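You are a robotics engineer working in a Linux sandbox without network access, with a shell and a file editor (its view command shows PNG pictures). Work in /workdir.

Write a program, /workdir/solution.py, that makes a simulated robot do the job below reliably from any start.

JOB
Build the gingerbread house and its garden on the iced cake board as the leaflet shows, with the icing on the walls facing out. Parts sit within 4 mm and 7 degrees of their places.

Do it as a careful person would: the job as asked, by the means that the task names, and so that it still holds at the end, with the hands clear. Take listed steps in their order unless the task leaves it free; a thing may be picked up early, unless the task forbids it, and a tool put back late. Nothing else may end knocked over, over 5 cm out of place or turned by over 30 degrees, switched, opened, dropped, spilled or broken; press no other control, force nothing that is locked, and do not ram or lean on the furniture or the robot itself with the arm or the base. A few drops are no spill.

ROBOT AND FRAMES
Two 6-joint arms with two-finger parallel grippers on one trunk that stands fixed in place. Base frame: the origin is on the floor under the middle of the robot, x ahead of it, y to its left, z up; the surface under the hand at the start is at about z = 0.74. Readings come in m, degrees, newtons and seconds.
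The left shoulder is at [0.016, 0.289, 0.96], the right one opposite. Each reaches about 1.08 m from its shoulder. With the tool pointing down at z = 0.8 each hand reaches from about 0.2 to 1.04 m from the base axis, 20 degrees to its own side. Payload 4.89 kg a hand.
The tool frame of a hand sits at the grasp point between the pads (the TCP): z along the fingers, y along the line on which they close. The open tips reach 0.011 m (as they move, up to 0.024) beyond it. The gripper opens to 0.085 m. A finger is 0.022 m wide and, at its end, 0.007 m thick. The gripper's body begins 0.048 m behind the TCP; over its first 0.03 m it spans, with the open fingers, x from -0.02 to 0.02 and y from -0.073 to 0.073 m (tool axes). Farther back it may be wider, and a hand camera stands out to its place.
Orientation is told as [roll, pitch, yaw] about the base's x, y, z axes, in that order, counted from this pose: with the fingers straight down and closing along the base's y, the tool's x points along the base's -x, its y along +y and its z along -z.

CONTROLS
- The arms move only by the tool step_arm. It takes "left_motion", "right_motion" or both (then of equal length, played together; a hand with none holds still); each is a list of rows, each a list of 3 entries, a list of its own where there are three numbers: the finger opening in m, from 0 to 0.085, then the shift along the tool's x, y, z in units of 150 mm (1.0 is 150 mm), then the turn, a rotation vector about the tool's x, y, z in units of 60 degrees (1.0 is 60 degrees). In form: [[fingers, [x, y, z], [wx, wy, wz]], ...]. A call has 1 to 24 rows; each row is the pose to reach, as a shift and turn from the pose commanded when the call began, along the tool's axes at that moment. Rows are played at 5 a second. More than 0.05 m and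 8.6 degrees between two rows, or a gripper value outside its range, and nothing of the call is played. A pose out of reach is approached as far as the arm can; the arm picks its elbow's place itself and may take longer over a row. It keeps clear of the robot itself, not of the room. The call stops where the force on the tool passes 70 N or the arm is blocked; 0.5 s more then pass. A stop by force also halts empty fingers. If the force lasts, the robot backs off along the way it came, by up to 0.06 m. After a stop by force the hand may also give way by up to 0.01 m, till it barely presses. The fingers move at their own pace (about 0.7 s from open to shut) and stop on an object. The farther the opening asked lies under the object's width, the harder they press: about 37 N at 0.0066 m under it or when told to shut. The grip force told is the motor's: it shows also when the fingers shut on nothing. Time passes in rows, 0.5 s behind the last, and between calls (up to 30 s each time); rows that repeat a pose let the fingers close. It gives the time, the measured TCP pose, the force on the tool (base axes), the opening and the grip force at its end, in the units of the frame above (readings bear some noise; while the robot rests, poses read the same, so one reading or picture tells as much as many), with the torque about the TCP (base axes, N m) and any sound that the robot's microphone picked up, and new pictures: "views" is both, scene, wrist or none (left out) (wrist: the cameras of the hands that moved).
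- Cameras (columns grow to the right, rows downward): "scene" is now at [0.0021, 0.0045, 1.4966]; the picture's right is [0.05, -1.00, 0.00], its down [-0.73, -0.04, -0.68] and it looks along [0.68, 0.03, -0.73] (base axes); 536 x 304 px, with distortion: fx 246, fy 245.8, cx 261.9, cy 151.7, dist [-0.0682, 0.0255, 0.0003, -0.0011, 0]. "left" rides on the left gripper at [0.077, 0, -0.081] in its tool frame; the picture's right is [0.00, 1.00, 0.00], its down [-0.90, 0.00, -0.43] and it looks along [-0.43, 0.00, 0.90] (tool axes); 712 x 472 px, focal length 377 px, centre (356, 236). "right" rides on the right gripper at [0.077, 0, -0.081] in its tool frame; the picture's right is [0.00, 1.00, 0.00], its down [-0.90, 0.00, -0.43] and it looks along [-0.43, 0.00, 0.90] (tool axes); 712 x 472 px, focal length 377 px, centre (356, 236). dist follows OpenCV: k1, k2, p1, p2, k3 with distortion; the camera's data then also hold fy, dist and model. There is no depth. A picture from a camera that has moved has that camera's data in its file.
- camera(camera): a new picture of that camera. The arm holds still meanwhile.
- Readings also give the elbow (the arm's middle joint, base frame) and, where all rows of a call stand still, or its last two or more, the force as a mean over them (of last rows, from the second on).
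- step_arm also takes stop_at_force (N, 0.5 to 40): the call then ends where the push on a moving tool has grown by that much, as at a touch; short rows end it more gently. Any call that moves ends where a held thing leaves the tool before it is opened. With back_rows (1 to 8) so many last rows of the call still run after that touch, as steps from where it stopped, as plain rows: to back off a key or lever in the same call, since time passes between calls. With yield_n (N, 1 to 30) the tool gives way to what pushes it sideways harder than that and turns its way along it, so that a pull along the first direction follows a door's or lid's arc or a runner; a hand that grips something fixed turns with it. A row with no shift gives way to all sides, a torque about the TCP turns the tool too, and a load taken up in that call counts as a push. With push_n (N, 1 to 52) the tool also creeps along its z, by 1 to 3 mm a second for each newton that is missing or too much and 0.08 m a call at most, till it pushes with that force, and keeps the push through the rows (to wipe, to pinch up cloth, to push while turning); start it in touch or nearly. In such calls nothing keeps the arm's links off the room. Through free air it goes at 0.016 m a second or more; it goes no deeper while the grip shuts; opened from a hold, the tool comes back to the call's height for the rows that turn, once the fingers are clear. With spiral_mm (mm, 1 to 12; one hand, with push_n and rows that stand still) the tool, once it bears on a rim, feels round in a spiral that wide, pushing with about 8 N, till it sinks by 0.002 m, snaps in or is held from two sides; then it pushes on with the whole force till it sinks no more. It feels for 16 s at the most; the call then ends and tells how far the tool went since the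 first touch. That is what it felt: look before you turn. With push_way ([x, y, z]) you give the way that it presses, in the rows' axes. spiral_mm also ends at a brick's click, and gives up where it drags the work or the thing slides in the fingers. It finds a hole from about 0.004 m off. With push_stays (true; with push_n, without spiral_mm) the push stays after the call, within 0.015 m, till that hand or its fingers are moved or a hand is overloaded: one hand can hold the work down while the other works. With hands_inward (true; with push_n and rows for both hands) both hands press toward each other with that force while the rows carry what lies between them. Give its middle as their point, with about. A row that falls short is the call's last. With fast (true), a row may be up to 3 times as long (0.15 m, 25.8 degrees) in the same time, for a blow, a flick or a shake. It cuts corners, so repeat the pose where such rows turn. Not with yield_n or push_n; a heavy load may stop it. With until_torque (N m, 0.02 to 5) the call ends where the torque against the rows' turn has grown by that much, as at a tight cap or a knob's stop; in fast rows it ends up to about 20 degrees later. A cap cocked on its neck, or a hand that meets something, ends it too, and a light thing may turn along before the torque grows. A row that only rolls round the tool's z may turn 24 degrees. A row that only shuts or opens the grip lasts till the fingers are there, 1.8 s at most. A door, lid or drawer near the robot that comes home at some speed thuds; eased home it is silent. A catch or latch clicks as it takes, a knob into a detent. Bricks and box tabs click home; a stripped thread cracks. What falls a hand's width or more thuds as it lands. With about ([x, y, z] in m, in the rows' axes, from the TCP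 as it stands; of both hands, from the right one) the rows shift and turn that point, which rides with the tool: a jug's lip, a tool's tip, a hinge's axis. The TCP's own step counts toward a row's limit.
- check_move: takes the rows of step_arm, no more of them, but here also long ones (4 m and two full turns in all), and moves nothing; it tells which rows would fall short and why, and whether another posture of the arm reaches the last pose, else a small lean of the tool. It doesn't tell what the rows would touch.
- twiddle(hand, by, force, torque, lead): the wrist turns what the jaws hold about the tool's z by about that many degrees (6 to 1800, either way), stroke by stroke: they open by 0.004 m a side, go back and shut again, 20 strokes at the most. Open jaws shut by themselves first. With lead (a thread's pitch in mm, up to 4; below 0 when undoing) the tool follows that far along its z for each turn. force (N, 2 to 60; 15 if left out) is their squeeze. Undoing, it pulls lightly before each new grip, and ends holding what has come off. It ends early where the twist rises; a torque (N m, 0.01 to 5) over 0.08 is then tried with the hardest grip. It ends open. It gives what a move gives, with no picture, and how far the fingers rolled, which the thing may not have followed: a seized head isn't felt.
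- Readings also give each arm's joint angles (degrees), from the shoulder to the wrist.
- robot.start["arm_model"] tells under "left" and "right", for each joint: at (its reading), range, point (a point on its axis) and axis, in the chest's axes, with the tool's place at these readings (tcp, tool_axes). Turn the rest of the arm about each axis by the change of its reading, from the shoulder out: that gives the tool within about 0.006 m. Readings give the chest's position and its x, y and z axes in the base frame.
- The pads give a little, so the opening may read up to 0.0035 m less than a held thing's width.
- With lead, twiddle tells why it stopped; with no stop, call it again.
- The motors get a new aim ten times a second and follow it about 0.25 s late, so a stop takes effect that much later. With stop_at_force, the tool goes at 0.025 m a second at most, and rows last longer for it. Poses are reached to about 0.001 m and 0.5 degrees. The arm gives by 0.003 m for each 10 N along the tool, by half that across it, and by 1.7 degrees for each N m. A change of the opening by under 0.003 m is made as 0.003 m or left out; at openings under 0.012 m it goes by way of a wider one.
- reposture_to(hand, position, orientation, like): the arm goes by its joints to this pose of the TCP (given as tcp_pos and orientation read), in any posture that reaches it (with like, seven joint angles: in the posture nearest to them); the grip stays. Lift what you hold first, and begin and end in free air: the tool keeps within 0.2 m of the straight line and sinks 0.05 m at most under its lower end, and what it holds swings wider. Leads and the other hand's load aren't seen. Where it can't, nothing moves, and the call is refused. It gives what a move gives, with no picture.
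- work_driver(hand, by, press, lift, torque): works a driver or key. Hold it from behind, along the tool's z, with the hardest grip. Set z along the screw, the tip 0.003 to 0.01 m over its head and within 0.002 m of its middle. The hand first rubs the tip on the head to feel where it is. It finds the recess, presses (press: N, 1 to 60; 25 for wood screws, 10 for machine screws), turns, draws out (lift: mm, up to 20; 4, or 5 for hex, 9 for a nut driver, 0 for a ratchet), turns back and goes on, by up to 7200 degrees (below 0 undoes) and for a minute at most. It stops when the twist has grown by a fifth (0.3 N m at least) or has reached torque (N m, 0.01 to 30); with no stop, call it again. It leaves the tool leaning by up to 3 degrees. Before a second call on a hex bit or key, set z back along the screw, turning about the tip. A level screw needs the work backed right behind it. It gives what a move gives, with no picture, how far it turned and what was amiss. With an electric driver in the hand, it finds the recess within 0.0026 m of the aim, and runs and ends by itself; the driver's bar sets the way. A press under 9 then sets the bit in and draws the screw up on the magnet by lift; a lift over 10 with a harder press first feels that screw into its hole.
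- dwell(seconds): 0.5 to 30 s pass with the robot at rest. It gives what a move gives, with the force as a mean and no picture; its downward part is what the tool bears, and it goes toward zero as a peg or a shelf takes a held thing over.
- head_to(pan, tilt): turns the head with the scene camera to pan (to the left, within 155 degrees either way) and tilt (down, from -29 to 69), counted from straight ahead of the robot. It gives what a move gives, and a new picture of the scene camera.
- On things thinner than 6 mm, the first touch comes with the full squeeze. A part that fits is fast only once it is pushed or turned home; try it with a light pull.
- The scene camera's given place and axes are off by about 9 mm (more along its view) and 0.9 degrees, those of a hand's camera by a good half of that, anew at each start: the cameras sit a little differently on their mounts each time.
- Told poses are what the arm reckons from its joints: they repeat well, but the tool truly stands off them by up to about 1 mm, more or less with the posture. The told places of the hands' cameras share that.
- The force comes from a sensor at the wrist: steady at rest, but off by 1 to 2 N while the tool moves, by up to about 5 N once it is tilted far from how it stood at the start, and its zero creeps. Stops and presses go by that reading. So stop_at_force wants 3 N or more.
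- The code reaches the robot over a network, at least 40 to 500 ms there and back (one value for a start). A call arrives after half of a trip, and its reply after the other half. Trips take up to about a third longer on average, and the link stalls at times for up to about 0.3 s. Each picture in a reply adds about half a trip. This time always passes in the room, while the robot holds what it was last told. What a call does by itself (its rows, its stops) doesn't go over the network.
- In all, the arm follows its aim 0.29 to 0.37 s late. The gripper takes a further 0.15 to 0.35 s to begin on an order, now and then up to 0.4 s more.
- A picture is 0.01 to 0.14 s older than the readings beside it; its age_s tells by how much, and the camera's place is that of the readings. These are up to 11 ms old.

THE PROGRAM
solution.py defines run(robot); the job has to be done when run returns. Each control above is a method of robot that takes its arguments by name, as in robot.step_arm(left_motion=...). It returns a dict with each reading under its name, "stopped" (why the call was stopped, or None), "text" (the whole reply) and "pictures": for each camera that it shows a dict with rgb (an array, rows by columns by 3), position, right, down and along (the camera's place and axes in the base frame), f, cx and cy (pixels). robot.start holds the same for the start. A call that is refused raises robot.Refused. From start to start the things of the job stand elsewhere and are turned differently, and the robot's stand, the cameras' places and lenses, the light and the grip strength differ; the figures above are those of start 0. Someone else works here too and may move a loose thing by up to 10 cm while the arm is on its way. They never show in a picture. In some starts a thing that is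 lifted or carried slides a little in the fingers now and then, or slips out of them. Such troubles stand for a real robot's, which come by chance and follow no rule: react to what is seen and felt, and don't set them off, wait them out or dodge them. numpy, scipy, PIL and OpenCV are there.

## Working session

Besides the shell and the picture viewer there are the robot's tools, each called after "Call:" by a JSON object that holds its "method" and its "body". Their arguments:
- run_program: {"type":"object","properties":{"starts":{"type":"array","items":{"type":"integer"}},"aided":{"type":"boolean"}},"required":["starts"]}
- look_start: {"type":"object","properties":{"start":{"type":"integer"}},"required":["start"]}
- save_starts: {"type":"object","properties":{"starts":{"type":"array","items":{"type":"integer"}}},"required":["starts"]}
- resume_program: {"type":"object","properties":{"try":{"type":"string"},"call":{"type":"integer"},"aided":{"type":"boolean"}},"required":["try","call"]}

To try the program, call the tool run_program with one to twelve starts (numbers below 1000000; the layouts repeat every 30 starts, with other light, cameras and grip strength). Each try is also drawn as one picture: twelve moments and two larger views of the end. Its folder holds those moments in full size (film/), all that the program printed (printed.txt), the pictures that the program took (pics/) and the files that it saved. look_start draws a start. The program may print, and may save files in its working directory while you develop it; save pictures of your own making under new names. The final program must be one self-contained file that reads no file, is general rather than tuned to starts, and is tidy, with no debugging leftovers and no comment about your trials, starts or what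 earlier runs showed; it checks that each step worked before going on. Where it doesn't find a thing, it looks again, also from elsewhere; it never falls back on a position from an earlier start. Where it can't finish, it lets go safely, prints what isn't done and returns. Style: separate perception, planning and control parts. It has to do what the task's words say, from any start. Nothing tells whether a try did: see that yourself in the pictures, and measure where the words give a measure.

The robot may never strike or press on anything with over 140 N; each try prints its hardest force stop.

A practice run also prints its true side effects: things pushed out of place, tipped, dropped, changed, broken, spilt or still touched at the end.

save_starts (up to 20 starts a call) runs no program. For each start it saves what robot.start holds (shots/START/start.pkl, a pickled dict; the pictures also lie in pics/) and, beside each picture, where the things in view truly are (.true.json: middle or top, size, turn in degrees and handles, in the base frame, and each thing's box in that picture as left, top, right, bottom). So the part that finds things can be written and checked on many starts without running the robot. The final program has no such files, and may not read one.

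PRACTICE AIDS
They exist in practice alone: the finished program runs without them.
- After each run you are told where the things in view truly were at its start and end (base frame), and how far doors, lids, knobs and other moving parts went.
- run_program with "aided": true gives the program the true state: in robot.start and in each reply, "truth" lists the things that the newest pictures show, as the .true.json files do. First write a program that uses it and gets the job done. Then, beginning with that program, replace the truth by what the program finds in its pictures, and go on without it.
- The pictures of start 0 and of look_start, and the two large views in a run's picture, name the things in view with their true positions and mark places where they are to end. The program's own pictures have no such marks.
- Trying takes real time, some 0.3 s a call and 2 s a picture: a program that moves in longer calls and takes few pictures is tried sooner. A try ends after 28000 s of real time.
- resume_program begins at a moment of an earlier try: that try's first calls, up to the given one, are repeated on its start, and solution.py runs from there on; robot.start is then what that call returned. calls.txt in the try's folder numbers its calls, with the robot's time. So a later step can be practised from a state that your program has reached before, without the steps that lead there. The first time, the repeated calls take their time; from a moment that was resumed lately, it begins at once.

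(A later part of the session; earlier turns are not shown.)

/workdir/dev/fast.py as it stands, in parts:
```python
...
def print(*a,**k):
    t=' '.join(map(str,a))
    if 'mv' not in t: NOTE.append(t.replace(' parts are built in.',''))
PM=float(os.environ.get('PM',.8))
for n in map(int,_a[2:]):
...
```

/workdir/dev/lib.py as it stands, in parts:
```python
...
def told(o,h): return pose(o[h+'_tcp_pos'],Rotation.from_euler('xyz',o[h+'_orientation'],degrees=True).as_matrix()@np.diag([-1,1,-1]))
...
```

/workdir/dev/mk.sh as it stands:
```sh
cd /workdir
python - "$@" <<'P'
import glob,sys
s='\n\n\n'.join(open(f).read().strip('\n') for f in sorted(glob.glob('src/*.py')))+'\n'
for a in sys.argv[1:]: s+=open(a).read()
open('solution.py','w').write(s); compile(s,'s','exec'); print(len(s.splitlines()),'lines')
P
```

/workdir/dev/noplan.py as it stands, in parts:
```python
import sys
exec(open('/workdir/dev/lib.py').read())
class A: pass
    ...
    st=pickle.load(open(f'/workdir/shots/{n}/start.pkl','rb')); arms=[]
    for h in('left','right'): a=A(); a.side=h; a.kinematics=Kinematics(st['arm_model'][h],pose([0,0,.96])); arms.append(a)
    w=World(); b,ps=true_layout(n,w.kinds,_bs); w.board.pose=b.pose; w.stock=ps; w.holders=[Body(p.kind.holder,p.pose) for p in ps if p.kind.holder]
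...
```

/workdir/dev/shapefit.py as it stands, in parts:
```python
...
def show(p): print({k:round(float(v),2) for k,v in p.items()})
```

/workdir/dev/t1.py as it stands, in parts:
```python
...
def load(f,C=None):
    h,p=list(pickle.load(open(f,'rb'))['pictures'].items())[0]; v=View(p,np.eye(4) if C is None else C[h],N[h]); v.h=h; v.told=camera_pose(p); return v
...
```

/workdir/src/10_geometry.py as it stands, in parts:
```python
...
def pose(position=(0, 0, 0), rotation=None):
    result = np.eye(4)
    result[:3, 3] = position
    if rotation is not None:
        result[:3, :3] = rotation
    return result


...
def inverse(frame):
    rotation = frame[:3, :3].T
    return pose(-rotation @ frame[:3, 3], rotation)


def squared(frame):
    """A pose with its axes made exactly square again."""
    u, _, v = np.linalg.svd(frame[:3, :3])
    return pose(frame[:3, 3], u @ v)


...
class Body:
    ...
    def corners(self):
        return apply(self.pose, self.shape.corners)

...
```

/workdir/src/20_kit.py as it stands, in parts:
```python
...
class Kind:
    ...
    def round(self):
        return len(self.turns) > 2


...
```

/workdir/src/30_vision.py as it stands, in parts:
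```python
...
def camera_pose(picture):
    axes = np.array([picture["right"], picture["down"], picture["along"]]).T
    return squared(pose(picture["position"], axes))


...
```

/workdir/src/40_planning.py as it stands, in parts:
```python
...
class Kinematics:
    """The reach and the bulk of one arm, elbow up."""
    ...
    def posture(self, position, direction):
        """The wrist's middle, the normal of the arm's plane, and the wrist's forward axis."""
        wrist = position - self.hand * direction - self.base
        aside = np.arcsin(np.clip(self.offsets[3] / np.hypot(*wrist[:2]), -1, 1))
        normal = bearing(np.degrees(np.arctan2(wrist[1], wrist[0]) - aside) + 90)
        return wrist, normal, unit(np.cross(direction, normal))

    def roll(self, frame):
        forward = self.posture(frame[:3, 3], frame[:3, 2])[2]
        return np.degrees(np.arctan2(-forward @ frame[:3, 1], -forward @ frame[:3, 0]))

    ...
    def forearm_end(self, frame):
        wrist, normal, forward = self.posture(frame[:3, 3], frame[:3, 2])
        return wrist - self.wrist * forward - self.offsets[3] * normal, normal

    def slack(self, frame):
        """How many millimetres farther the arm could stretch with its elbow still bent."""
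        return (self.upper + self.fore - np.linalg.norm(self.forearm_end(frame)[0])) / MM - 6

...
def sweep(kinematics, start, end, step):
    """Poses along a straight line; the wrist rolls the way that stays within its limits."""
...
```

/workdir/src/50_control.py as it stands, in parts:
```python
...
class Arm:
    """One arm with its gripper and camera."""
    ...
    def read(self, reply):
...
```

```bash
cd /workdir; sh dev/mk.sh; cp -r src old/src_032; tail -12 solution.py; md5sum solution.py
```

```text
2064 lines
                print(f"Not done: a {place.kind.name} is {distance:.1f} mm and {angle:.0f}° off.")
        print(f"{len(world.built)} of {len(world.places)} parts are built in.")


def run(robot):
    builder = Builder(robot)
    for stage in (builder.build, builder.stand_clear):
        try:
            stage()
        except Trouble as trouble:
            print(f"Giving up: {trouble}.")
    builder.report()
143f52a348a59f1197a6b92ba58ad752  solution.py
```

Call:
{"method": "run_program", "body": {"starts": [170,171,172,173,174,175,176,178,179,182,185,211]}}

```text
start 170: the program ran to its end; ended at 1441 s after 522 calls; force stops 0; side effects: none; picture: runs/032_start170/film.png
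truly, at the start (base frame, m): iced cake board middle [0.491, 0.122, 0.752], turned -5.0 degrees; side wall middle [0.476, 0.433, 0.781], turned -87.0 degrees; side wall middle [0.526, 0.435, 0.781], turned -87.0 degrees; door gable middle [0.586, 0.439, 0.799], turned -87.0 degrees; window gable middle [0.646, 0.443, 0.799], turned -87.0 degrees; roof panel middle [0.404, 0.428, 0.761], turned -87.0 degrees; roof panel middle [0.465, -0.276, 0.761], turned -101.0 degrees; chocolate ridge bar middle [0.44, 0.28, 0.763], turned 84.0 degrees; gumdrop middle [0.545, -0.28, 0.777], turned -90.0 degrees; gumdrop middle [0.545, -0.13, 0.777], turned -90.0 degrees; gumdrop middle [0.545, -0.23, 0.777], turned -90.0 degrees; wafer chimney middle [0.545, -0.18, 0.785], turned -90.0 degrees; swirl lollipop middle [0.546, -0.33, 0.794], turned -90.0 degrees; low tree half middle [0.61, -0.145, 0.78], turned -90.0 degrees; tall tree half middle [0.66, -0.145, 0.789], turned -90.0 degrees; low tree half middle [0.61, -0.23, 0.78], turned -90.0 degrees
truly, at the end (base frame, m): iced cake board middle [0.491, 0.122, 0.752], turned -5.0 degrees; side wall middle [0.449, 0.154, 0.779], turned -96.0 degrees; side wall middle [0.539, 0.145, 0.779], turned 85.0 degrees; door gable middle [0.49, 0.105, 0.797], turned -6.0 degrees; window gable middle [0.498, 0.194, 0.797], turned 174.0 degrees; roof panel middle [0.443, 0.154, 0.825], turned -95.0 degrees; roof panel middle [0.545, 0.145, 0.825], turned 85.0 degrees; chocolate ridge bar middle [0.494, 0.15, 0.846], turned -5.0 degrees; gumdrop middle [0.489, 0.102, 0.863], turned -66.0 degrees; gumdrop middle [0.493, 0.135, 0.863], turned -66.0 degrees; gumdrop middle [0.496, 0.166, 0.863], turned -65.0 degrees; wafer chimney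 middle [0.498, 0.197, 0.871], turned -66.0 degrees; swirl lollipop middle [0.546, -0.33, 0.794], turned -90.0 degrees; low tree half middle [0.605, 0.139, 0.778], turned -5.0 degrees; tall tree half middle [0.66, -0.145, 0.789], turned -90.0 degrees; low tree half middle [0.382, 0.16, 0.778], turned -6.0 degrees
Trouble: a move of the left arm was refused (row 21 steps farther than a row can; nothing moved).
Trouble: the left arm didn't get through ().
Trouble: the left arm didn't get through ().
Trouble: the left arm didn't get through ().
Trouble: the left arm didn't get through ().
Trouble: the left arm didn't get through ().
Trouble: the left arm didn't get through ().
Trouble: the left arm didn't get through ().
Trouble: the left arm didn't get through ().
Trouble: the left arm didn't get through ().
Trouble: the left arm didn't get through ().
Trouble: the left arm didn't get through ().
Trouble: the left arm didn't get through ().
Trouble: the left arm didn't get through ().
Trouble: the left arm didn't get through ().
Trouble: the left arm didn't get through ().
Trouble: the left arm didn't get through ().
Trouble: the left arm didn't get through ().
Not done: the place of a tall tree half isn't filled.
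Not done: the place of a tall tree half isn't filled.
Not done: the place of a fence isn't filled.
Not done: the place of a fence isn't filled.
Not done: the place of a lollipop isn't filled.
13 of 18 parts are built in.

start 171: the program ran to its end; ended at 887 s after 439 calls; force stops 0; side effects: none; picture: runs/032_start171/film.png
truly, at the start (base frame, m): iced cake board middle [0.654, 0.084, 0.752], turned 179.0 degrees; side wall middle [0.584, 0.467, 0.781], turned -80.0 degrees; side wall middle [0.633, 0.475, 0.781], turned -80.0 degrees; door gable middle [0.692, 0.486, 0.799], turned -80.0 degrees; window gable middle [0.751, 0.496, 0.799], turned -80.0 degrees; roof panel middle [0.512, 0.454, 0.761], turned -80.0 degrees; roof panel middle [0.54, -0.18, 0.761], turned -90.0 degrees; chocolate ridge bar middle [0.63, 0.348, 0.763], turned -80.0 degrees; gumdrop middle [0.645, -0.23, 0.777], turned -90.0 degrees; gumdrop middle [0.645, -0.08, 0.777], turned -90.0 degrees; gumdrop middle [0.645, -0.18, 0.777], turned -90.0 degrees; wafer chimney middle [0.645, -0.13, 0.785], turned -90.0 degrees; swirl lollipop middle [0.646, -0.28, 0.794], turned -90.0 degrees; low tree half middle [0.71, -0.095, 0.78], turned -90.0 degrees; tall tree half middle [0.76, -0.095, 0.789], turned -90.0 degrees; low tree half middle [0.71, -0.18, 0.78], turned -90.0 degrees
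truly, at the end (base frame, m): iced cake board middle [0.654, 0.084, 0.752], turned 179.0 degrees; side wall middle [0.699, 0.055, 0.779], turned 89.0 degrees; side wall middle [0.609, 0.057, 0.779], turned -91.0 degrees; door gable middle [0.655, 0.101, 0.797], turned 179.0 degrees; window gable middle [0.653, 0.011, 0.797], turned 179.0 degrees; roof panel middle [0.705, 0.055, 0.825], turned 89.0 degrees; roof panel middle [0.603, 0.056, 0.825], turned -91.0 degrees; chocolate ridge bar middle [0.654, 0.056, 0.846], turned 179.0 degrees; gumdrop middle [0.654, 0.104, 0.863], turned -61.0 degrees; gumdrop middle [0.654, 0.072, 0.863], turned -61.0 degrees; gumdrop middle [0.653, 0.04, 0.863], turned -61.0 degrees; wafer chimney middle [0.654, 0.009, 0.871], turned -90.0 degrees; swirl lollipop middle [0.531, 0.158, 0.789], turned -1.0 degrees; low tree half middle [0.765, 0.055, 0.778], turned 178.0 degrees; tall tree half middle [0.765, 0.055, 0.787], turned -92.0 degrees; low tree half middle [0.541, 0.058, 0.778], turned -1.0 degrees
18 of 18 parts are built in.

start 172: the program ran to its end; ended at 838 s after 443 calls; force stops 0; side effects: none; picture: runs/032_start172/film.png
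truly, at the start (base frame, m): iced cake board middle [0.497, 0.002, 0.752], turned 178.0 degrees; side wall middle [0.473, 0.398, 0.781], turned -85.0 degrees; side wall middle [0.522, 0.403, 0.781], turned -85.0 degrees; door gable middle [0.582, 0.408, 0.799], turned -85.0 degrees; window gable middle [0.642, 0.413, 0.799], turned -85.0 degrees; roof panel middle [0.375, 0.46, 0.761], turned -75.0 degrees; roof panel middle [0.44, -0.28, 0.761], turned -90.0 degrees; chocolate ridge bar middle [0.589, 0.278, 0.763], turned -49.0 degrees; gumdrop middle [0.545, -0.33, 0.777], turned -90.0 degrees; gumdrop middle [0.545, -0.18, 0.777], turned -90.0 degrees; gumdrop middle [0.545, -0.28, 0.777], turned -90.0 degrees; wafer chimney middle [0.545, -0.23, 0.785], turned -90.0 degrees; swirl lollipop middle [0.546, -0.38, 0.794], turned -90.0 degrees; low tree half middle [0.61, -0.195, 0.78], turned -90.0 degrees; tall tree half middle [0.66, -0.195, 0.789], turned -90.0 degrees; low tree half middle [0.61, -0.28, 0.78], turned -90.0 degrees
truly, at the end (base frame, m): iced cake board middle [0.497, 0.002, 0.752], turned 178.0 degrees; side wall middle [0.541, -0.027, 0.779], turned 88.0 degrees; side wall middle [0.451, -0.024, 0.779], turned -92.0 degrees; door gable middle [0.498, 0.019, 0.797], turned 178.0 degrees; window gable middle [0.494, -0.07, 0.797], turned 178.0 degrees; roof panel middle [0.445, -0.024, 0.825], turned -92.0 degrees; roof panel middle [0.547, -0.028, 0.825], turned 88.0 degrees; chocolate ridge bar middle [0.496, -0.025, 0.846], turned 178.0 degrees; gumdrop middle [0.497, 0.022, 0.863], turned -62.0 degrees; gumdrop middle [0.496, -0.009, 0.863], turned -62.0 degrees; gumdrop middle [0.494, -0.041, 0.863], turned -62.0 degrees; wafer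 chimney middle [0.493, -0.073, 0.871], turned -62.0 degrees; swirl lollipop middle [0.378, 0.076, 0.789], turned -2.0 degrees; low tree half middle [0.608, -0.029, 0.778], turned -2.0 degrees; tall tree half middle [0.608, -0.028, 0.787], turned -92.0 degrees; low tree half middle [0.385, -0.021, 0.778], turned -2.0 degrees
18 of 18 parts are built in.

start 173: the program ran to its end; ended at 969 s after 443 calls; force stops 0; side effects: none; picture: runs/032_start173/film.png
truly, at the start (base frame, m): iced cake board middle [0.644, 0.033, 0.752], turned -86.0 degrees; side wall middle [0.637, 0.384, 0.781], turned -93.0 degrees; side wall middle [0.687, 0.382, 0.781], turned -93.0 degrees; door gable middle [0.747, 0.379, 0.799], turned -93.0 degrees; window gable middle [0.807, 0.376, 0.799], turned -93.0 degrees; roof panel middle [0.555, 0.334, 0.761], turned -79.0 degrees; roof panel middle [0.59, -0.28, 0.761], turned -90.0 degrees; chocolate ridge bar middle [0.726, 0.239, 0.763], turned 77.0 degrees; gumdrop middle [0.695, -0.33, 0.777], turned -90.0 degrees; gumdrop middle [0.695, -0.18, 0.777], turned -90.0 degrees; gumdrop middle [0.695, -0.28, 0.777], turned -90.0 degrees; wafer chimney middle [0.695, -0.23, 0.785], turned -90.0 degrees; swirl lollipop middle [0.696, -0.38, 0.794], turned -90.0 degrees; low tree half middle [0.76, -0.195, 0.78], turned -90.0 degrees; tall tree half middle [0.81, -0.195, 0.789], turned -90.0 degrees; low tree half middle [0.76, -0.28, 0.78], turned -90.0 degrees
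truly, at the end (base frame, m): iced cake board middle [0.644, 0.033, 0.752], turned -86.0 degrees; side wall middle [0.669, 0.08, 0.779], turned -176.0 degrees; side wall middle [0.676, -0.01, 0.779], turned 4.0 degrees; door gable middle [0.627, 0.032, 0.797], turned -86.0 degrees; window gable middle [0.717, 0.038, 0.797], turned -85.0 degrees; roof panel middle [0.668, 0.086, 0.825], turned -176.0 degrees; roof panel middle [0.677, -0.016, 0.825], turned 4.0 degrees; chocolate ridge bar middle [0.672, 0.035, 0.846], turned 94.0 degrees; gumdrop middle [0.624, 0.031, 0.863], turned -26.0 degrees; gumdrop middle [0.656, 0.034, 0.863], turned -56.0 degrees; gumdrop middle [0.688, 0.036, 0.863], turned -56.0 degrees; wafer chimney middle [0.719, 0.038, 0.871], turned -86.0 degrees; swirl lollipop middle [0.584, -0.093, 0.789], turned -86.0 degrees; low tree half middle [0.664, 0.146, 0.778], turned -86.0 degrees; tall tree half middle [0.664, 0.146, 0.787], turned 4.0 degrees; low tree half middle [0.68, -0.078, 0.778], turned -86.0 degrees
Trouble: the roof panel isn't where it was.
18 of 18 parts are built in.

start 174: the program ran to its end; ended at 906 s after 421 calls; force stops 0; side effects: none; picture: runs/032_start174/film.png
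truly, at the start (base frame, m): iced cake board middle [0.679, 0.084, 0.752], turned 6.0 degrees; side wall middle [0.633, 0.433, 0.781], turned -91.0 degrees; side wall middle [0.683, 0.432, 0.781], turned -91.0 degrees; door gable middle [0.743, 0.431, 0.799], turned -91.0 degrees; window gable middle [0.803, 0.43, 0.799], turned -91.0 degrees; roof panel middle [0.549, 0.454, 0.761], turned 112.0 degrees; roof panel middle [0.6, -0.181, 0.761], turned 102.0 degrees; chocolate ridge bar middle [0.656, 0.308, 0.763], turned -91.0 degrees; gumdrop middle [0.695, -0.28, 0.777], turned -90.0 degrees; gumdrop middle [0.695, -0.13, 0.777], turned -90.0 degrees; gumdrop middle [0.695, -0.23, 0.777], turned -90.0 degrees; wafer chimney middle [0.695, -0.18, 0.785], turned -90.0 degrees; swirl lollipop middle [0.696, -0.33, 0.794], turned -90.0 degrees; low tree half middle [0.76, -0.145, 0.78], turned -90.0 degrees; tall tree half middle [0.81, -0.145, 0.789], turned -90.0 degrees; low tree half middle [0.76, -0.23, 0.78], turned -90.0 degrees
truly, at the end (base frame, m): iced cake board middle [0.679, 0.084, 0.752], turned 6.0 degrees; side wall middle [0.631, 0.106, 0.779], turned -84.0 degrees; side wall middle [0.721, 0.116, 0.779], turned 96.0 degrees; door gable middle [0.681, 0.066, 0.797], turned 6.0 degrees; window gable middle [0.671, 0.155, 0.797], turned -174.0 degrees; roof panel middle [0.625, 0.106, 0.825], turned -84.0 degrees; roof panel middle [0.727, 0.116, 0.825], turned 96.0 degrees; chocolate ridge bar middle [0.676, 0.11, 0.846], turned -174.0 degrees; gumdrop middle [0.68, 0.063, 0.863], turned -54.0 degrees; gumdrop middle [0.677, 0.094, 0.863], turned -54.0 degrees; gumdrop middle [0.674, 0.127, 0.863], turned -55.0 degrees; wafer chimney middle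 [0.671, 0.159, 0.871], turned -54.0 degrees; swirl lollipop middle [0.808, 0.027, 0.789], turned 6.0 degrees; low tree half middle [0.787, 0.123, 0.778], turned 6.0 degrees; tall tree half middle [0.564, 0.099, 0.787], turned -84.0 degrees; low tree half middle [0.564, 0.099, 0.778], turned 6.0 degrees
18 of 18 parts are built in.

start 175: the program ran to its end; ended at 912 s after 459 calls; force stops 0; side effects: none; picture: runs/032_start175/film.png
truly, at the start (base frame, m): iced cake board middle [0.686, 0.035, 0.752], turned -88.0 degrees; side wall middle [0.637, 0.376, 0.781], turned -89.0 degrees; side wall middle [0.687, 0.377, 0.781], turned -89.0 degrees; door gable middle [0.746, 0.378, 0.799], turned -89.0 degrees; window gable middle [0.806, 0.379, 0.799], turned -89.0 degrees; roof panel middle [0.547, 0.314, 0.761], turned -180.0 degrees; roof panel middle [0.59, -0.28, 0.761], turned -90.0 degrees; chocolate ridge bar middle [0.664, 0.252, 0.763], turned -89.0 degrees; gumdrop middle [0.695, -0.33, 0.777], turned -90.0 degrees; gumdrop middle [0.695, -0.18, 0.777], turned -90.0 degrees; gumdrop middle [0.695, -0.28, 0.777], turned -90.0 degrees; wafer chimney middle [0.695, -0.23, 0.785], turned -90.0 degrees; swirl lollipop middle [0.696, -0.38, 0.794], turned -90.0 degrees; low tree half middle [0.76, -0.195, 0.78], turned -90.0 degrees; tall tree half middle [0.81, -0.195, 0.789], turned -90.0 degrees; low tree half middle [0.76, -0.28, 0.78], turned -90.0 degrees
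truly, at the end (base frame, m): iced cake board middle [0.686, 0.035, 0.752], turned -88.0 degrees; side wall middle [0.713, 0.081, 0.779], turned -178.0 degrees; side wall middle [0.715, -0.009, 0.779], turned 2.0 degrees; door gable middle [0.669, 0.035, 0.797], turned -88.0 degrees; window gable middle [0.759, 0.038, 0.797], turned -88.0 degrees; roof panel middle [0.713, 0.087, 0.825], turned -178.0 degrees; roof panel middle [0.716, -0.015, 0.825], turned 2.0 degrees; chocolate ridge bar middle [0.714, 0.036, 0.846], turned -88.0 degrees; gumdrop middle [0.666, 0.034, 0.863], turned -58.0 degrees; gumdrop middle [0.698, 0.035, 0.863], turned -58.0 degrees; gumdrop middle [0.73, 0.037, 0.863], turned -58.0 degrees; wafer chimney middle [0.762, 0.039, 0.871], turned -57.0 degrees; swirl lollipop middle [0.617, -0.089, 0.789], turned -88.0 degrees; low tree half middle [0.712, 0.147, 0.778], turned -88.0 degrees; tall tree half middle [0.712, 0.148, 0.787], turned 1.0 degrees; low tree half middle [0.717, -0.076, 0.778], turned -88.0 degrees
Trouble: the lollipop isn't where it was.
18 of 18 parts are built in.

start 176: the program ran to its end; ended at 964 s after 482 calls; force stops 0; side effects: none; picture: runs/032_start176/film.png
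truly, at the start (base frame, m): iced cake board middle [0.544, 0.08, 0.752], turned -91.0 degrees; side wall middle [0.485, 0.453, 0.781], turned -92.0 degrees; side wall middle [0.535, 0.451, 0.781], turned -92.0 degrees; door gable middle [0.595, 0.449, 0.799], turned -92.0 degrees; window gable middle [0.655, 0.447, 0.799], turned -92.0 degrees; roof panel middle [0.379, 0.424, 0.761], turned -4.0 degrees; roof panel middle [0.441, -0.277, 0.761], turned 85.0 degrees; chocolate ridge bar middle [0.546, 0.328, 0.763], turned 108.0 degrees; gumdrop middle [0.534, -0.283, 0.777], turned -89.0 degrees; gumdrop middle [0.531, -0.133, 0.777], turned -89.0 degrees; gumdrop middle [0.533, -0.233, 0.777], turned -89.0 degrees; wafer chimney middle [0.532, -0.183, 0.785], turned -89.0 degrees; swirl lollipop middle [0.536, -0.333, 0.794], turned -89.0 degrees; low tree half middle [0.596, -0.147, 0.78], turned -89.0 degrees; tall tree half middle [0.646, -0.146, 0.789], turned -89.0 degrees; low tree half middle [0.598, -0.232, 0.78], turned -89.0 degrees
truly, at the end (base frame, m): iced cake board middle [0.544, 0.08, 0.752], turned -91.0 degrees; side wall middle [0.572, 0.034, 0.779], turned -2.0 degrees; door gable middle [0.527, 0.08, 0.797], turned -91.0 degrees; window gable middle [0.618, 0.078, 0.797], turned -91.0 degrees; roof panel middle [0.574, 0.13, 0.825], turned 178.0 degrees; roof panel middle [0.572, 0.028, 0.825], turned -2.0 degrees; chocolate ridge bar middle [0.572, 0.079, 0.846], turned 88.0 degrees; gumdrop middle [0.524, 0.08, 0.863], turned -32.0 degrees; gumdrop middle [0.556, 0.079, 0.863], turned -61.0 degrees; gumdrop middle [0.588, 0.078, 0.863], turned -62.0 degrees; wafer chimney middle [0.62, 0.076, 0.871], turned -61.0 degrees; swirl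 lollipop middle [0.474, -0.042, 0.789], turned -91.0 degrees; low tree half middle [0.575, 0.191, 0.778], turned -91.0 degrees; tall tree half middle [0.57, -0.033, 0.787], turned -1.0 degrees; low tree half middle [0.57, -0.033, 0.778], turned -92.0 degrees; tall tree half middle [0.575, 0.191, 0.787], turned -2.0 degrees
18 of 18 parts are built in.

start 178: the program ran to its end; ended at 887 s after 472 calls; force stops 0; side effects: none; picture: runs/032_start178/film.png
truly, at the start (base frame, m): iced cake board middle [0.601, -0.036, 0.752], turned 173.0 degrees; side wall middle [0.582, 0.332, 0.781], turned -87.0 degrees; side wall middle [0.632, 0.335, 0.781], turned -87.0 degrees; door gable middle [0.691, 0.338, 0.799], turned -87.0 degrees; window gable middle [0.751, 0.341, 0.799], turned -87.0 degrees; roof panel middle [0.489, 0.265, 0.761], turned -38.0 degrees; roof panel middle [0.54, -0.33, 0.761], turned -90.0 degrees; chocolate ridge bar middle [0.673, 0.177, 0.763], turned -6.0 degrees; gumdrop middle [0.645, -0.38, 0.777], turned -90.0 degrees; gumdrop middle [0.645, -0.23, 0.777], turned -90.0 degrees; gumdrop middle [0.645, -0.33, 0.777], turned -90.0 degrees; wafer chimney middle [0.645, -0.28, 0.785], turned -90.0 degrees; swirl lollipop middle [0.646, -0.43, 0.794], turned -90.0 degrees; low tree half middle [0.71, -0.245, 0.78], turned -90.0 degrees; tall tree half middle [0.76, -0.245, 0.789], turned -90.0 degrees; low tree half middle [0.71, -0.33, 0.78], turned -90.0 degrees
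truly, at the end (base frame, m): iced cake board middle [0.601, -0.036, 0.752], turned 173.0 degrees; side wall middle [0.642, -0.07, 0.779], turned 83.0 degrees; side wall middle [0.553, -0.059, 0.779], turned -97.0 degrees; door gable middle [0.602, -0.02, 0.797], turned 173.0 degrees; window gable middle [0.591, -0.109, 0.797], turned 173.0 degrees; roof panel middle [0.546, -0.059, 0.825], turned -97.0 degrees; roof panel middle [0.648, -0.07, 0.825], turned 83.0 degrees; chocolate ridge bar middle [0.597, -0.065, 0.846], turned -6.0 degrees; gumdrop middle [0.602, -0.017, 0.863], turned -66.0 degrees; gumdrop middle [0.598, -0.049, 0.863], turned -67.0 degrees; gumdrop middle [0.595, -0.081, 0.863], turned -67.0 degrees; wafer chimney middle [0.592, -0.112, 0.871], turned -66.0 degrees; swirl lollipop middle [0.485, 0.047, 0.789], turned -7.0 degrees; low tree half middle [0.708, -0.077, 0.778], turned -7.0 degrees; tall tree half middle [0.708, -0.077, 0.787], turned -97.0 degrees; low tree half middle [0.486, -0.051, 0.778], turned -6.0 degrees
Trouble: the roof panel isn't where it was.
18 of 18 parts are built in.

start 179: the program ran to its end; ended at 889 s after 431 calls; force stops 0; side effects: none; picture: runs/032_start179/film.png
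truly, at the start (base frame, m): iced cake board middle [0.58, -0.068, 0.752], turned -84.0 degrees; side wall middle [0.59, 0.275, 0.781], turned -90.0 degrees; side wall middle [0.64, 0.275, 0.781], turned -90.0 degrees; door gable middle [0.7, 0.275, 0.799], turned -90.0 degrees; window gable middle [0.76, 0.275, 0.799], turned -90.0 degrees; roof panel middle [0.46, 0.231, 0.76], turned 90.0 degrees; roof panel middle [0.556, -0.399, 0.761], turned 67.0 degrees; chocolate ridge bar middle [0.676, 0.161, 0.763], turned -99.0 degrees; gumdrop middle [0.645, -0.43, 0.777], turned -90.0 degrees; gumdrop middle [0.645, -0.28, 0.777], turned -90.0 degrees; gumdrop middle [0.645, -0.38, 0.777], turned -90.0 degrees; wafer chimney middle [0.645, -0.33, 0.785], turned -90.0 degrees; swirl lollipop middle [0.646, -0.48, 0.794], turned -90.0 degrees; low tree half middle [0.71, -0.295, 0.78], turned -90.0 degrees; tall tree half middle [0.76, -0.295, 0.789], turned -90.0 degrees; low tree half middle [0.71, -0.38, 0.78], turned -90.0 degrees
truly, at the end (base frame, m): iced cake board middle [0.58, -0.068, 0.752], turned -84.0 degrees; side wall middle [0.602, -0.02, 0.779], turned -174.0 degrees; side wall middle [0.613, -0.11, 0.779], turned 6.0 degrees; door gable middle [0.563, -0.07, 0.797], turned -83.0 degrees; window gable middle [0.653, -0.061, 0.797], turned -83.0 degrees; roof panel middle [0.614, -0.116, 0.825], turned 6.0 degrees; roof panel middle [0.602, -0.015, 0.825], turned -174.0 degrees; chocolate ridge bar middle [0.608, -0.066, 0.846], turned -84.0 degrees; gumdrop middle [0.56, -0.071, 0.863], turned -24.0 degrees; gumdrop middle [0.592, -0.068, 0.863], turned -54.0 degrees; gumdrop middle [0.624, -0.065, 0.863], turned -54.0 degrees; wafer chimney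 middle [0.656, -0.062, 0.871], turned -55.0 degrees; swirl lollipop middle [0.526, -0.197, 0.789], turned -84.0 degrees; low tree half middle [0.596, 0.047, 0.778], turned -83.0 degrees; tall tree half middle [0.596, 0.047, 0.787], turned 7.0 degrees; low tree half middle [0.621, -0.176, 0.778], turned -84.0 degrees
18 of 18 parts are built in.

start 182: the program ran to its end; ended at 997 s after 443 calls; force stops 0; side effects: none; picture: runs/032_start182/film.png
truly, at the start (base frame, m): iced cake board middle [0.503, 0.032, 0.752], turned -89.0 degrees; side wall middle [0.481, 0.373, 0.781], turned -86.0 degrees; side wall middle [0.531, 0.376, 0.781], turned -86.0 degrees; door gable middle [0.591, 0.38, 0.799], turned -86.0 degrees; window gable middle [0.651, 0.384, 0.799], turned -86.0 degrees; roof panel middle [0.408, 0.369, 0.761], turned -86.0 degrees; roof panel middle [0.472, -0.349, 0.761], turned -87.0 degrees; chocolate ridge bar middle [0.586, 0.263, 0.763], turned -62.0 degrees; gumdrop middle [0.545, -0.33, 0.777], turned -90.0 degrees; gumdrop middle [0.545, -0.18, 0.777], turned -90.0 degrees; gumdrop middle [0.545, -0.28, 0.777], turned -90.0 degrees; wafer chimney middle [0.545, -0.23, 0.785], turned -90.0 degrees; swirl lollipop middle [0.546, -0.38, 0.794], turned -90.0 degrees; low tree half middle [0.61, -0.195, 0.78], turned -90.0 degrees; tall tree half middle [0.66, -0.195, 0.789], turned -90.0 degrees; low tree half middle [0.61, -0.28, 0.78], turned -90.0 degrees
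truly, at the end (base frame, m): iced cake board middle [0.503, 0.032, 0.752], turned -89.0 degrees; side wall middle [0.53, 0.078, 0.779], turned -178.0 degrees; side wall middle [0.532, -0.012, 0.779], turned 1.0 degrees; door gable middle [0.486, 0.032, 0.797], turned -88.0 degrees; window gable middle [0.576, 0.034, 0.797], turned -88.0 degrees; roof panel middle [0.53, 0.084, 0.825], turned -179.0 degrees; roof panel middle [0.532, -0.018, 0.825], turned 1.0 degrees; chocolate ridge bar middle [0.531, 0.033, 0.846], turned -89.0 degrees; gumdrop middle [0.483, 0.032, 0.863], turned -29.0 degrees; gumdrop middle [0.514, 0.033, 0.863], turned -58.0 degrees; gumdrop middle [0.547, 0.034, 0.863], turned -59.0 degrees; wafer chimney middle [0.578, 0.035, 0.871], turned -59.0 degrees; swirl lollipop middle [0.436, -0.093, 0.789], turned -87.0 degrees; low tree half middle [0.529, 0.145, 0.778], turned -89.0 degrees; tall tree half middle [0.528, 0.144, 0.787], turned 1.0 degrees; low tree half middle [0.534, -0.08, 0.778], turned -89.0 degrees
18 of 18 parts are built in.

start 185: the program ran to its end; ended at 979 s after 423 calls; force stops 0; side effects: none; picture: runs/032_start185/film.png
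truly, at the start (base frame, m): iced cake board middle [0.755, 0.097, 0.752], turned -99.0 degrees; side wall middle [0.672, 0.453, 0.781], turned -85.0 degrees; side wall middle [0.722, 0.457, 0.781], turned -85.0 degrees; door gable middle [0.782, 0.463, 0.799], turned -85.0 degrees; window gable middle [0.841, 0.468, 0.799], turned -85.0 degrees; roof panel middle [0.599, 0.447, 0.761], turned -85.0 degrees; roof panel middle [0.641, -0.199, 0.761], turned -69.0 degrees; chocolate ridge bar middle [0.799, 0.34, 0.763], turned -76.0 degrees; gumdrop middle [0.745, -0.28, 0.777], turned -90.0 degrees; gumdrop middle [0.745, -0.13, 0.777], turned -90.0 degrees; gumdrop middle [0.745, -0.23, 0.777], turned -90.0 degrees; wafer chimney middle [0.745, -0.18, 0.785], turned -90.0 degrees; swirl lollipop middle [0.746, -0.33, 0.794], turned -90.0 degrees; low tree half middle [0.81, -0.145, 0.78], turned -90.0 degrees; tall tree half middle [0.86, -0.145, 0.789], turned -90.0 degrees; low tree half middle [0.81, -0.23, 0.78], turned -90.0 degrees
truly, at the end (base frame, m): iced cake board middle [0.755, 0.097, 0.752], turned -99.0 degrees; side wall middle [0.79, 0.137, 0.779], turned 171.0 degrees; side wall middle [0.776, 0.048, 0.779], turned -9.0 degrees; door gable middle [0.738, 0.099, 0.797], turned -99.0 degrees; window gable middle [0.827, 0.086, 0.797], turned -99.0 degrees; roof panel middle [0.791, 0.143, 0.825], turned 172.0 degrees; roof panel middle [0.775, 0.042, 0.825], turned -8.0 degrees; chocolate ridge bar middle [0.783, 0.093, 0.846], turned -98.0 degrees; gumdrop middle [0.736, 0.101, 0.863], turned -39.0 degrees; gumdrop middle [0.767, 0.095, 0.863], turned -68.0 degrees; gumdrop middle [0.798, 0.091, 0.863], turned -68.0 degrees; wafer chimney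 middle [0.831, 0.086, 0.872], turned -68.0 degrees; swirl lollipop middle [0.667, -0.012, 0.789], turned -99.0 degrees; low tree half middle [0.8, 0.203, 0.778], turned -99.0 degrees; tall tree half middle [0.8, 0.204, 0.787], turned 171.0 degrees; low tree half middle [0.765, -0.018, 0.778], turned -99.0 degrees
18 of 18 parts are built in.

start 211: the program ran to its end; ended at 886 s after 447 calls; force stops 0; side effects: none; picture: runs/032_start211/film.png
truly, at the start (base frame, m): iced cake board middle [0.711, 0.103, 0.752], turned -2.0 degrees; side wall middle [0.678, 0.406, 0.781], turned -90.0 degrees; side wall middle [0.728, 0.406, 0.781], turned -90.0 degrees; door gable middle [0.788, 0.406, 0.799], turned -90.0 degrees; window gable middle [0.848, 0.406, 0.799], turned -90.0 degrees; roof panel middle [0.605, 0.405, 0.761], turned -90.0 degrees; roof panel middle [0.659, -0.205, 0.761], turned 83.0 degrees; chocolate ridge bar middle [0.788, 0.283, 0.763], turned 110.0 degrees; gumdrop middle [0.745, -0.28, 0.777], turned -90.0 degrees; gumdrop middle [0.745, -0.13, 0.777], turned -90.0 degrees; gumdrop middle [0.745, -0.23, 0.777], turned -90.0 degrees; wafer chimney middle [0.745, -0.18, 0.785], turned -90.0 degrees; swirl lollipop middle [0.746, -0.33, 0.794], turned -90.0 degrees; low tree half middle [0.81, -0.145, 0.78], turned -90.0 degrees; tall tree half middle [0.86, -0.145, 0.789], turned -90.0 degrees; low tree half middle [0.81, -0.23, 0.78], turned -90.0 degrees
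truly, at the end (base frame, m): iced cake board middle [0.711, 0.103, 0.752], turned -2.0 degrees; side wall middle [0.666, 0.133, 0.779], turned -91.0 degrees; side wall middle [0.756, 0.13, 0.779], turned 89.0 degrees; door gable middle [0.711, 0.086, 0.797], turned -2.0 degrees; window gable middle [0.713, 0.176, 0.797], turned 178.0 degrees; roof panel middle [0.661, 0.132, 0.825], turned -91.0 degrees; roof panel middle [0.763, 0.129, 0.825], turned 89.0 degrees; chocolate ridge bar middle [0.712, 0.131, 0.846], turned -1.0 degrees; gumdrop middle [0.711, 0.082, 0.863], turned -62.0 degrees; gumdrop middle [0.712, 0.114, 0.863], turned -61.0 degrees; gumdrop middle [0.712, 0.147, 0.863], turned -61.0 degrees; wafer chimney middle [0.713, 0.178, 0.871], turned -61.0 degrees; swirl lollipop middle [0.831, 0.032, 0.789], turned -1.0 degrees; low tree half middle [0.824, 0.129, 0.778], turned -2.0 degrees; tall tree half middle [0.824, 0.129, 0.787], turned -91.0 degrees; low tree half middle [0.599, 0.134, 0.778], turned -2.0 degrees
Trouble: the roof panel isn't where it was.
18 of 18 parts are built in.
```

```bash
cd /workdir; export OMP_NUM_THREADS=1 OPENBLAS_NUM_THREADS=1; ls runs/032_start170; grep -v 'step_arm$\|camera$' runs/032_start170/calls.txt | head; cat > /tmp/p.py <<'E'
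exec(open('/workdir/dev/lib.py').read())
import os
NOM=pose([.077,0,-.081],np.array([[0,1,0],[-.9026,0,-.4305],[-.4305,0,.9026]]).T)
st=pickle.load(open('/workdir/shots/20/start.pkl','rb')); kin={h:Kinematics(st['arm_model'][h],pose([0,0,.96])) for h in('left','right')}
fs=sorted(glob.glob('/workdir/runs/032_start170/pics/*t.json'),key=lambda f:int(os.path.basename(f).split('_')[0]))
print(len(fs)); last=None
for f in fs[112:]:
    h=f[:-5].split('_')[-1]; T=camera_pose(json.load(open(f)))@inverse(squared(NOM))
    if h=='left' or fs.index(f)<128: print(os.path.basename(f),np.round(T[:3,3]*1000),T[:3,2],'roll',round(kin[h].roll(T)),'slack',round(kin[h].slack(T)),'side',round(T[:3,2]@kin[h].forearm_end(T)[1],2),'wrist',kin[h].posture(T[:3,3],T[:3,2])[0])
E
python /tmp/p.py | tr -s ' ' | head -40
```

```text
calls.txt
film
film.png
pics
printed.txt
solution.py
207
331_left.json [410. 282. 877.] [-0.11 -0.66 -0.74] roll -132 slack 511 side -0.56 wrist [0.38 0.02 0.1 ]
333_right.json [383. 160. 850.] [-0. 0. -1.] roll -55 slack 246 side 0.0 wrist [0.32 0.58 0.13]
334_left.json [410. 282. 877.] [-0.11 -0.66 -0.74] roll -132 slack 511 side -0.56 wrist [0.38 0.02 0.1 ]
338_right.json [ 610. -145. 854.] [ 0. -0. -1.] roll -104 slack 293 side -0.0 wrist [0.55 0.28 0.14]
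348_left.json [633. 261. 876.] [-0.11 -0.66 -0.75] roll -119 slack 304 side -0.61 wrist [0.6 0. 0.1]
350_right.json [606. 139. 833.] [-0. 0. -1.] roll -42 slack 131 side 0.0 wrist [0.55 0.56 0.12]
351_left.json [633. 261. 876.] [-0.11 -0.66 -0.75] roll -119 slack 304 side -0.61 wrist [0.6 0. 0.1]
355_right.json [605. 139. 815.] [ 0. 0. -1.] roll -42 slack 135 side -0.0 wrist [0.54 0.56 0.1 ]
357_left.json [633. 261. 876.] [-0.11 -0.66 -0.75] roll -119 slack 304 side -0.61 wrist [0.6 0. 0.1]
359_right.json [605. 139. 850.] [-0. -0. -1.] roll -41 slack 128 side 0.0 wrist [0.55 0.56 0.13]
360_left.json [633. 261. 876.] [-0.11 -0.66 -0.75] roll -119 slack 304 side -0.61 wrist [0.6 0. 0.1]
371_right.json [ 611. -255. 1002.] [ 0.07 0.14 -0.99] roll 66 slack 297 side 0.15 wrist [0.54 0.13 0.28]
372_right.json [ 615. -160. 1027.] [-0.13 -0.03 -0.99] roll 2 slack 191 side -0.0 wrist [0.59 0.27 0.31]
373_right.json [ 514. -123. 986.] [ 0.27 -0.04 -0.96] roll -32 slack 365 side -0.15 wrist [0.39 0.31 0.26]
374_right.json [ 589. -48. 1001.] [ 0.09 -0.13 -0.99] roll -81 slack 210 side -0.16 wrist [0.51 0.4 0.28]
383_right.json [ 642. -349. 1001.] [ 0.03 0.15 -0.99] roll 90 slack 272 side 0.16 wrist [0.58 0.03 0.28]
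426_left.json [385. 79. 966.] [ 0.28 0.14 -0.95] roll 63 slack 409 side 0.28 wrist [ 0.26 -0.37 0.24]
427_left.json [ 481. 137. 1001.] [-0.16 0.12 -0.98] roll -14 slack 280 side 0.06 wrist [ 0.46 -0.31 0.28]
428_left.json [435. 233. 958.] [ 0.19 -0.32 -0.93] roll -62 slack 510 side -0.33 wrist [ 0.33 -0.11 0.22]
429_left.json [539. 211. 974.] [-0.1 -0.23 -0.97] roll -113 slack 326 side -0.23 wrist [ 0.5 -0.15 0.25]
499_left.json [386. 78. 967.] [ 0.27 0.14 -0.95] roll 63 slack 406 side 0.28 wrist [ 0.26 -0.38 0.24]
500_left.json [ 480. 138. 1001.] [-0.15 0.11 -0.98] roll -14 slack 283 side 0.05 wrist [ 0.46 -0.31 0.28]
501_left.json [434. 232. 959.] [ 0.19 -0.32 -0.93] roll -62 slack 510 side -0.33 wrist [ 0.33 -0.11 0.22]
502_left.json [539. 211. 973.] [-0.1 -0.23 -0.97] roll -113 slack 328 side -0.23 wrist [ 0.5 -0.15 0.25]
571_left.json [384. 79. 968.] [ 0.27 0.14 -0.95] roll 63 slack 408 side 0.28 wrist [ 0.26 -0.37 0.24]
573_left.json [ 480. 137. 1001.] [-0.15 0.11 -0.98] roll -14 slack 284 side 0.05 wrist [ 0.46 -0.31 0.28]
574_left.json [434. 232. 960.] [ 0.19 -0.31 -0.93] roll -62 slack 507 side -0.33 wrist [ 0.33 -0.11 0.23]
575_left.json [540. 211. 974.] [-0.09 -0.22 -0.97] roll -112 slack 328 side -0.23 wrist [ 0.5 -0.15 0.25]
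```

View /workdir/runs/032_start170/film.png

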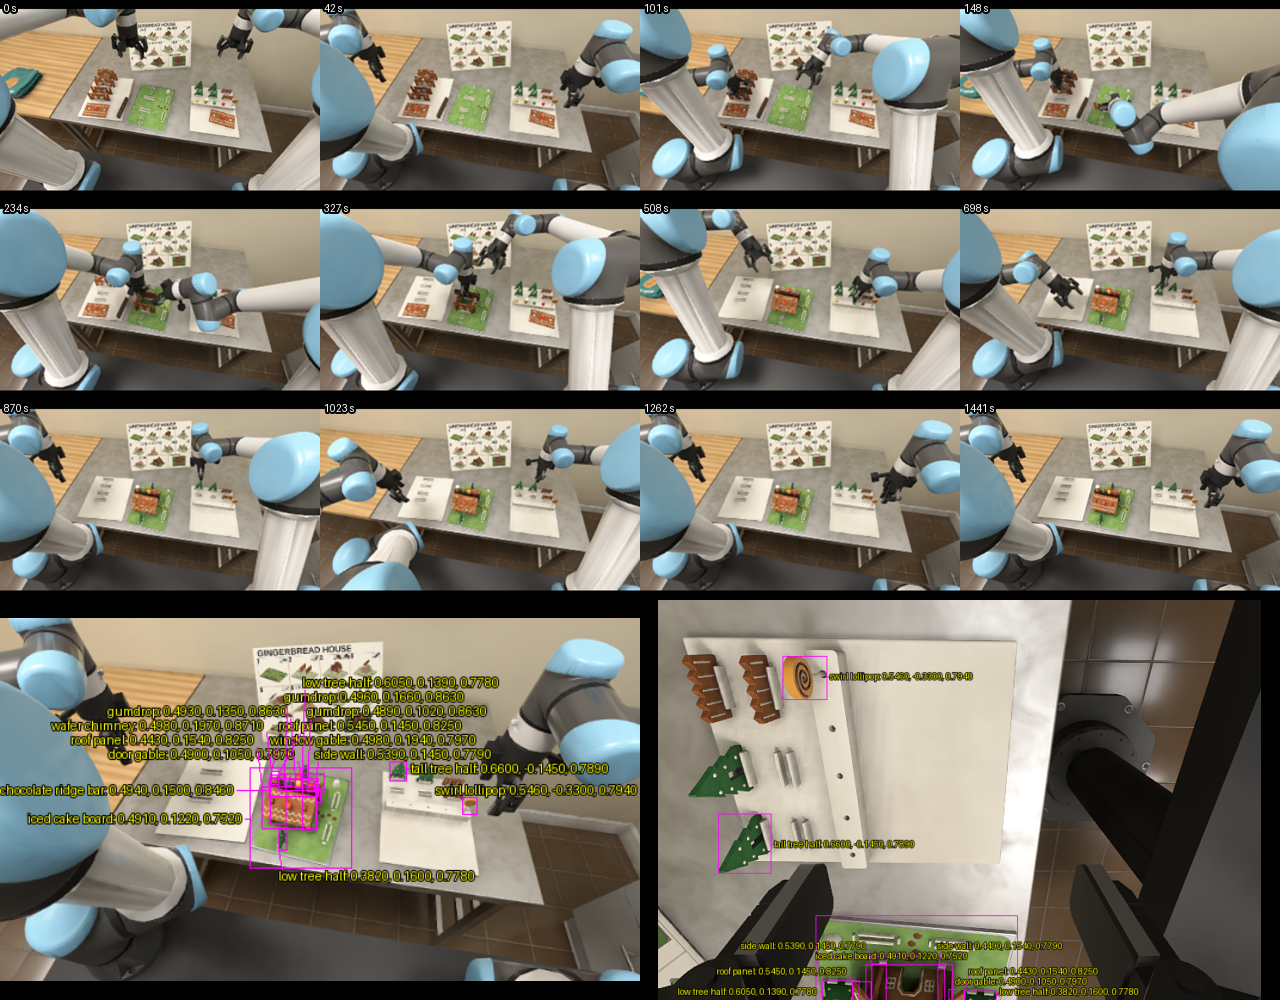

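```bash
cd /workdir; export OMP_NUM_THREADS=1 OPENBLAS_NUM_THREADS=1; cat > /tmp/q.py <<'E'
src=open('/workdir/dev/fast.py').read().replace("PM=float(","""_fo=Arm.follow
def fo(s,corners,*a,**k):
    K=s.kinematics; fr=[f for x,y in zip([s.pose,*corners],corners) for f in sweep(K,x,y,47)]
    r=min([np.hypot(*K.posture(f[:3,3],f[:3,2])[0][:2]) for f in fr]+[9]); e=min([np.linalg.norm(K.forearm_end(f)[0]) for f in fr]+[9])
    if r<.24: NOTE.append(f'\\n  {s.side} r {r:.3f} end {e:.3f} rows {len(fr)} off {K.offsets[3]:.3f} goal {corners[-1][:3,3]} {corners[-1][:3,2]}')
    _fo(s,corners,*a,**k)
Arm.follow=fo
PM=float(""")
exec(src)
E
python /tmp/q.py 12 13 20 50 80 110 140 170 | cut -c1-200 | head -30
cat > /tmp/r.py <<'E'
__name__='x'
exec(open('/workdir/dev/show.py').read()); R=[]
for d in sorted(glob.glob('/workdir/runs/02[678]*')+glob.glob('/workdir/runs/018*')):
    log,SN,get=load(os.path.basename(d)); kin={h:Kinematics(log[0][3]['arm_model'][h],pose([0,0,.96])) for h in('left','right')}
    for n,name,kw,o in log:
        for h in kin:
            if h+'_motion' in kw: T=told(o,h); R.append((round(np.hypot(*kin[h].posture(T[:3,3],T[:3,2])[0][:2]),3),round(np.linalg.norm(kin[h].forearm_end(T)[0]),3),h,d[-8:],o[h+'_joint angles']))
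for r in sorted(R)[:12]: print(*r)
print(sorted(R,key=lambda r:r[1])[0]); print(log[0][3]['arm_model']['left']['range'])
E
python /tmp/r.py
```

```text
20 20 R8 R8 
  left r 0.157 end 0.166 rows 19 off -0.134 goal [0.42 0.42 1.01] [ 0.  0. -1.] 14 of 14  (6s)
50 20 R8 R8 
  left r 0.157 end 0.166 rows 20 off -0.134 goal [0.42 0.42 1.01] [ 0.  0. -1.] 14 of 14  (6s)
80 20 R8 R8 
  left r 0.157 end 0.166 rows 19 off -0.134 goal [0.42 0.42 1.01] [ 0.  0. -1.] 14 of 14  (5s)
110 20 R8 R8 
  left r 0.157 end 0.166 rows 19 off -0.134 goal [0.42 0.42 1.01] [ 0.  0. -1.] 14 of 14  (5s)
140 20 R8 R8 
  left r 0.157 end 0.166 rows 19 off -0.134 goal [0.42 0.42 1.01] [ 0.  0. -1.] 14 of 14  (5s)
170 20 R8 R8 
  left r 0.157 end 0.165 rows 20 off -0.134 goal [0.42 0.42 1.01] [ 0.  0. -1.] 14 of 14  (5s)
0.166 0.23 left start133 [-15.1, -65.3, 0.0, 147.7, 98.9, 88.7, -4.6]
0.179 0.168 left start140 [18.8, -56.2, 0.0, 156.6, 131.2, 89.3, -0.3]
0.205 0.228 left start146 [-22.1, -50.7, 0.0, 147.9, 113.6, 91.8, 8.0]
0.222 0.242 left start140 [-36.4, -45.9, 0.0, 145.8, 115.1, 82.5, -24.7]
0.239 0.246 right start136 [-4.0, -40.9, 0.0, 145.2, 119.5, 97.3, 24.8]
0.24 0.175 right start135 [21.2, -21.8, 0.0, 155.6, 176.1, 90.6, 0.7]
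0.24 0.247 right start136 [-4.2, -40.6, 0.0, 145.0, 119.3, 96.9, 24.9]
0.241 0.175 right start165 [22.1, -21.2, 0.0, 155.7, 177.0, 91.6, 1.2]
0.241 0.248 right start136 [-4.0, -40.7, 0.0, 145.0, 119.1, 97.2, 25.4]
0.241 0.249 right start136 [-3.7, -40.5, 0.0, 144.9, 119.1, 97.4, 25.2]
0.241 0.249 right start166 [-2.5, -40.6, 0.0, 144.8, 119.0, 97.0, 26.1]
0.248 0.261 left start152 [-9.7, -38.9, 0.0, 142.9, 120.4, 89.6, 0.7]
(np.float64(0.179), np.float64(0.168), 'left', 'start140', [18.8, -56.2, 0.0, 156.6, 131.2, 89.3, -0.3])
[[-170.0, 170.0], [-95.0, 112.0], [0.0, 0.0], [2.0, 164.0], [-66.0, 273.0], [-170.0, 170.0], [-175.0, 175.0]]
```

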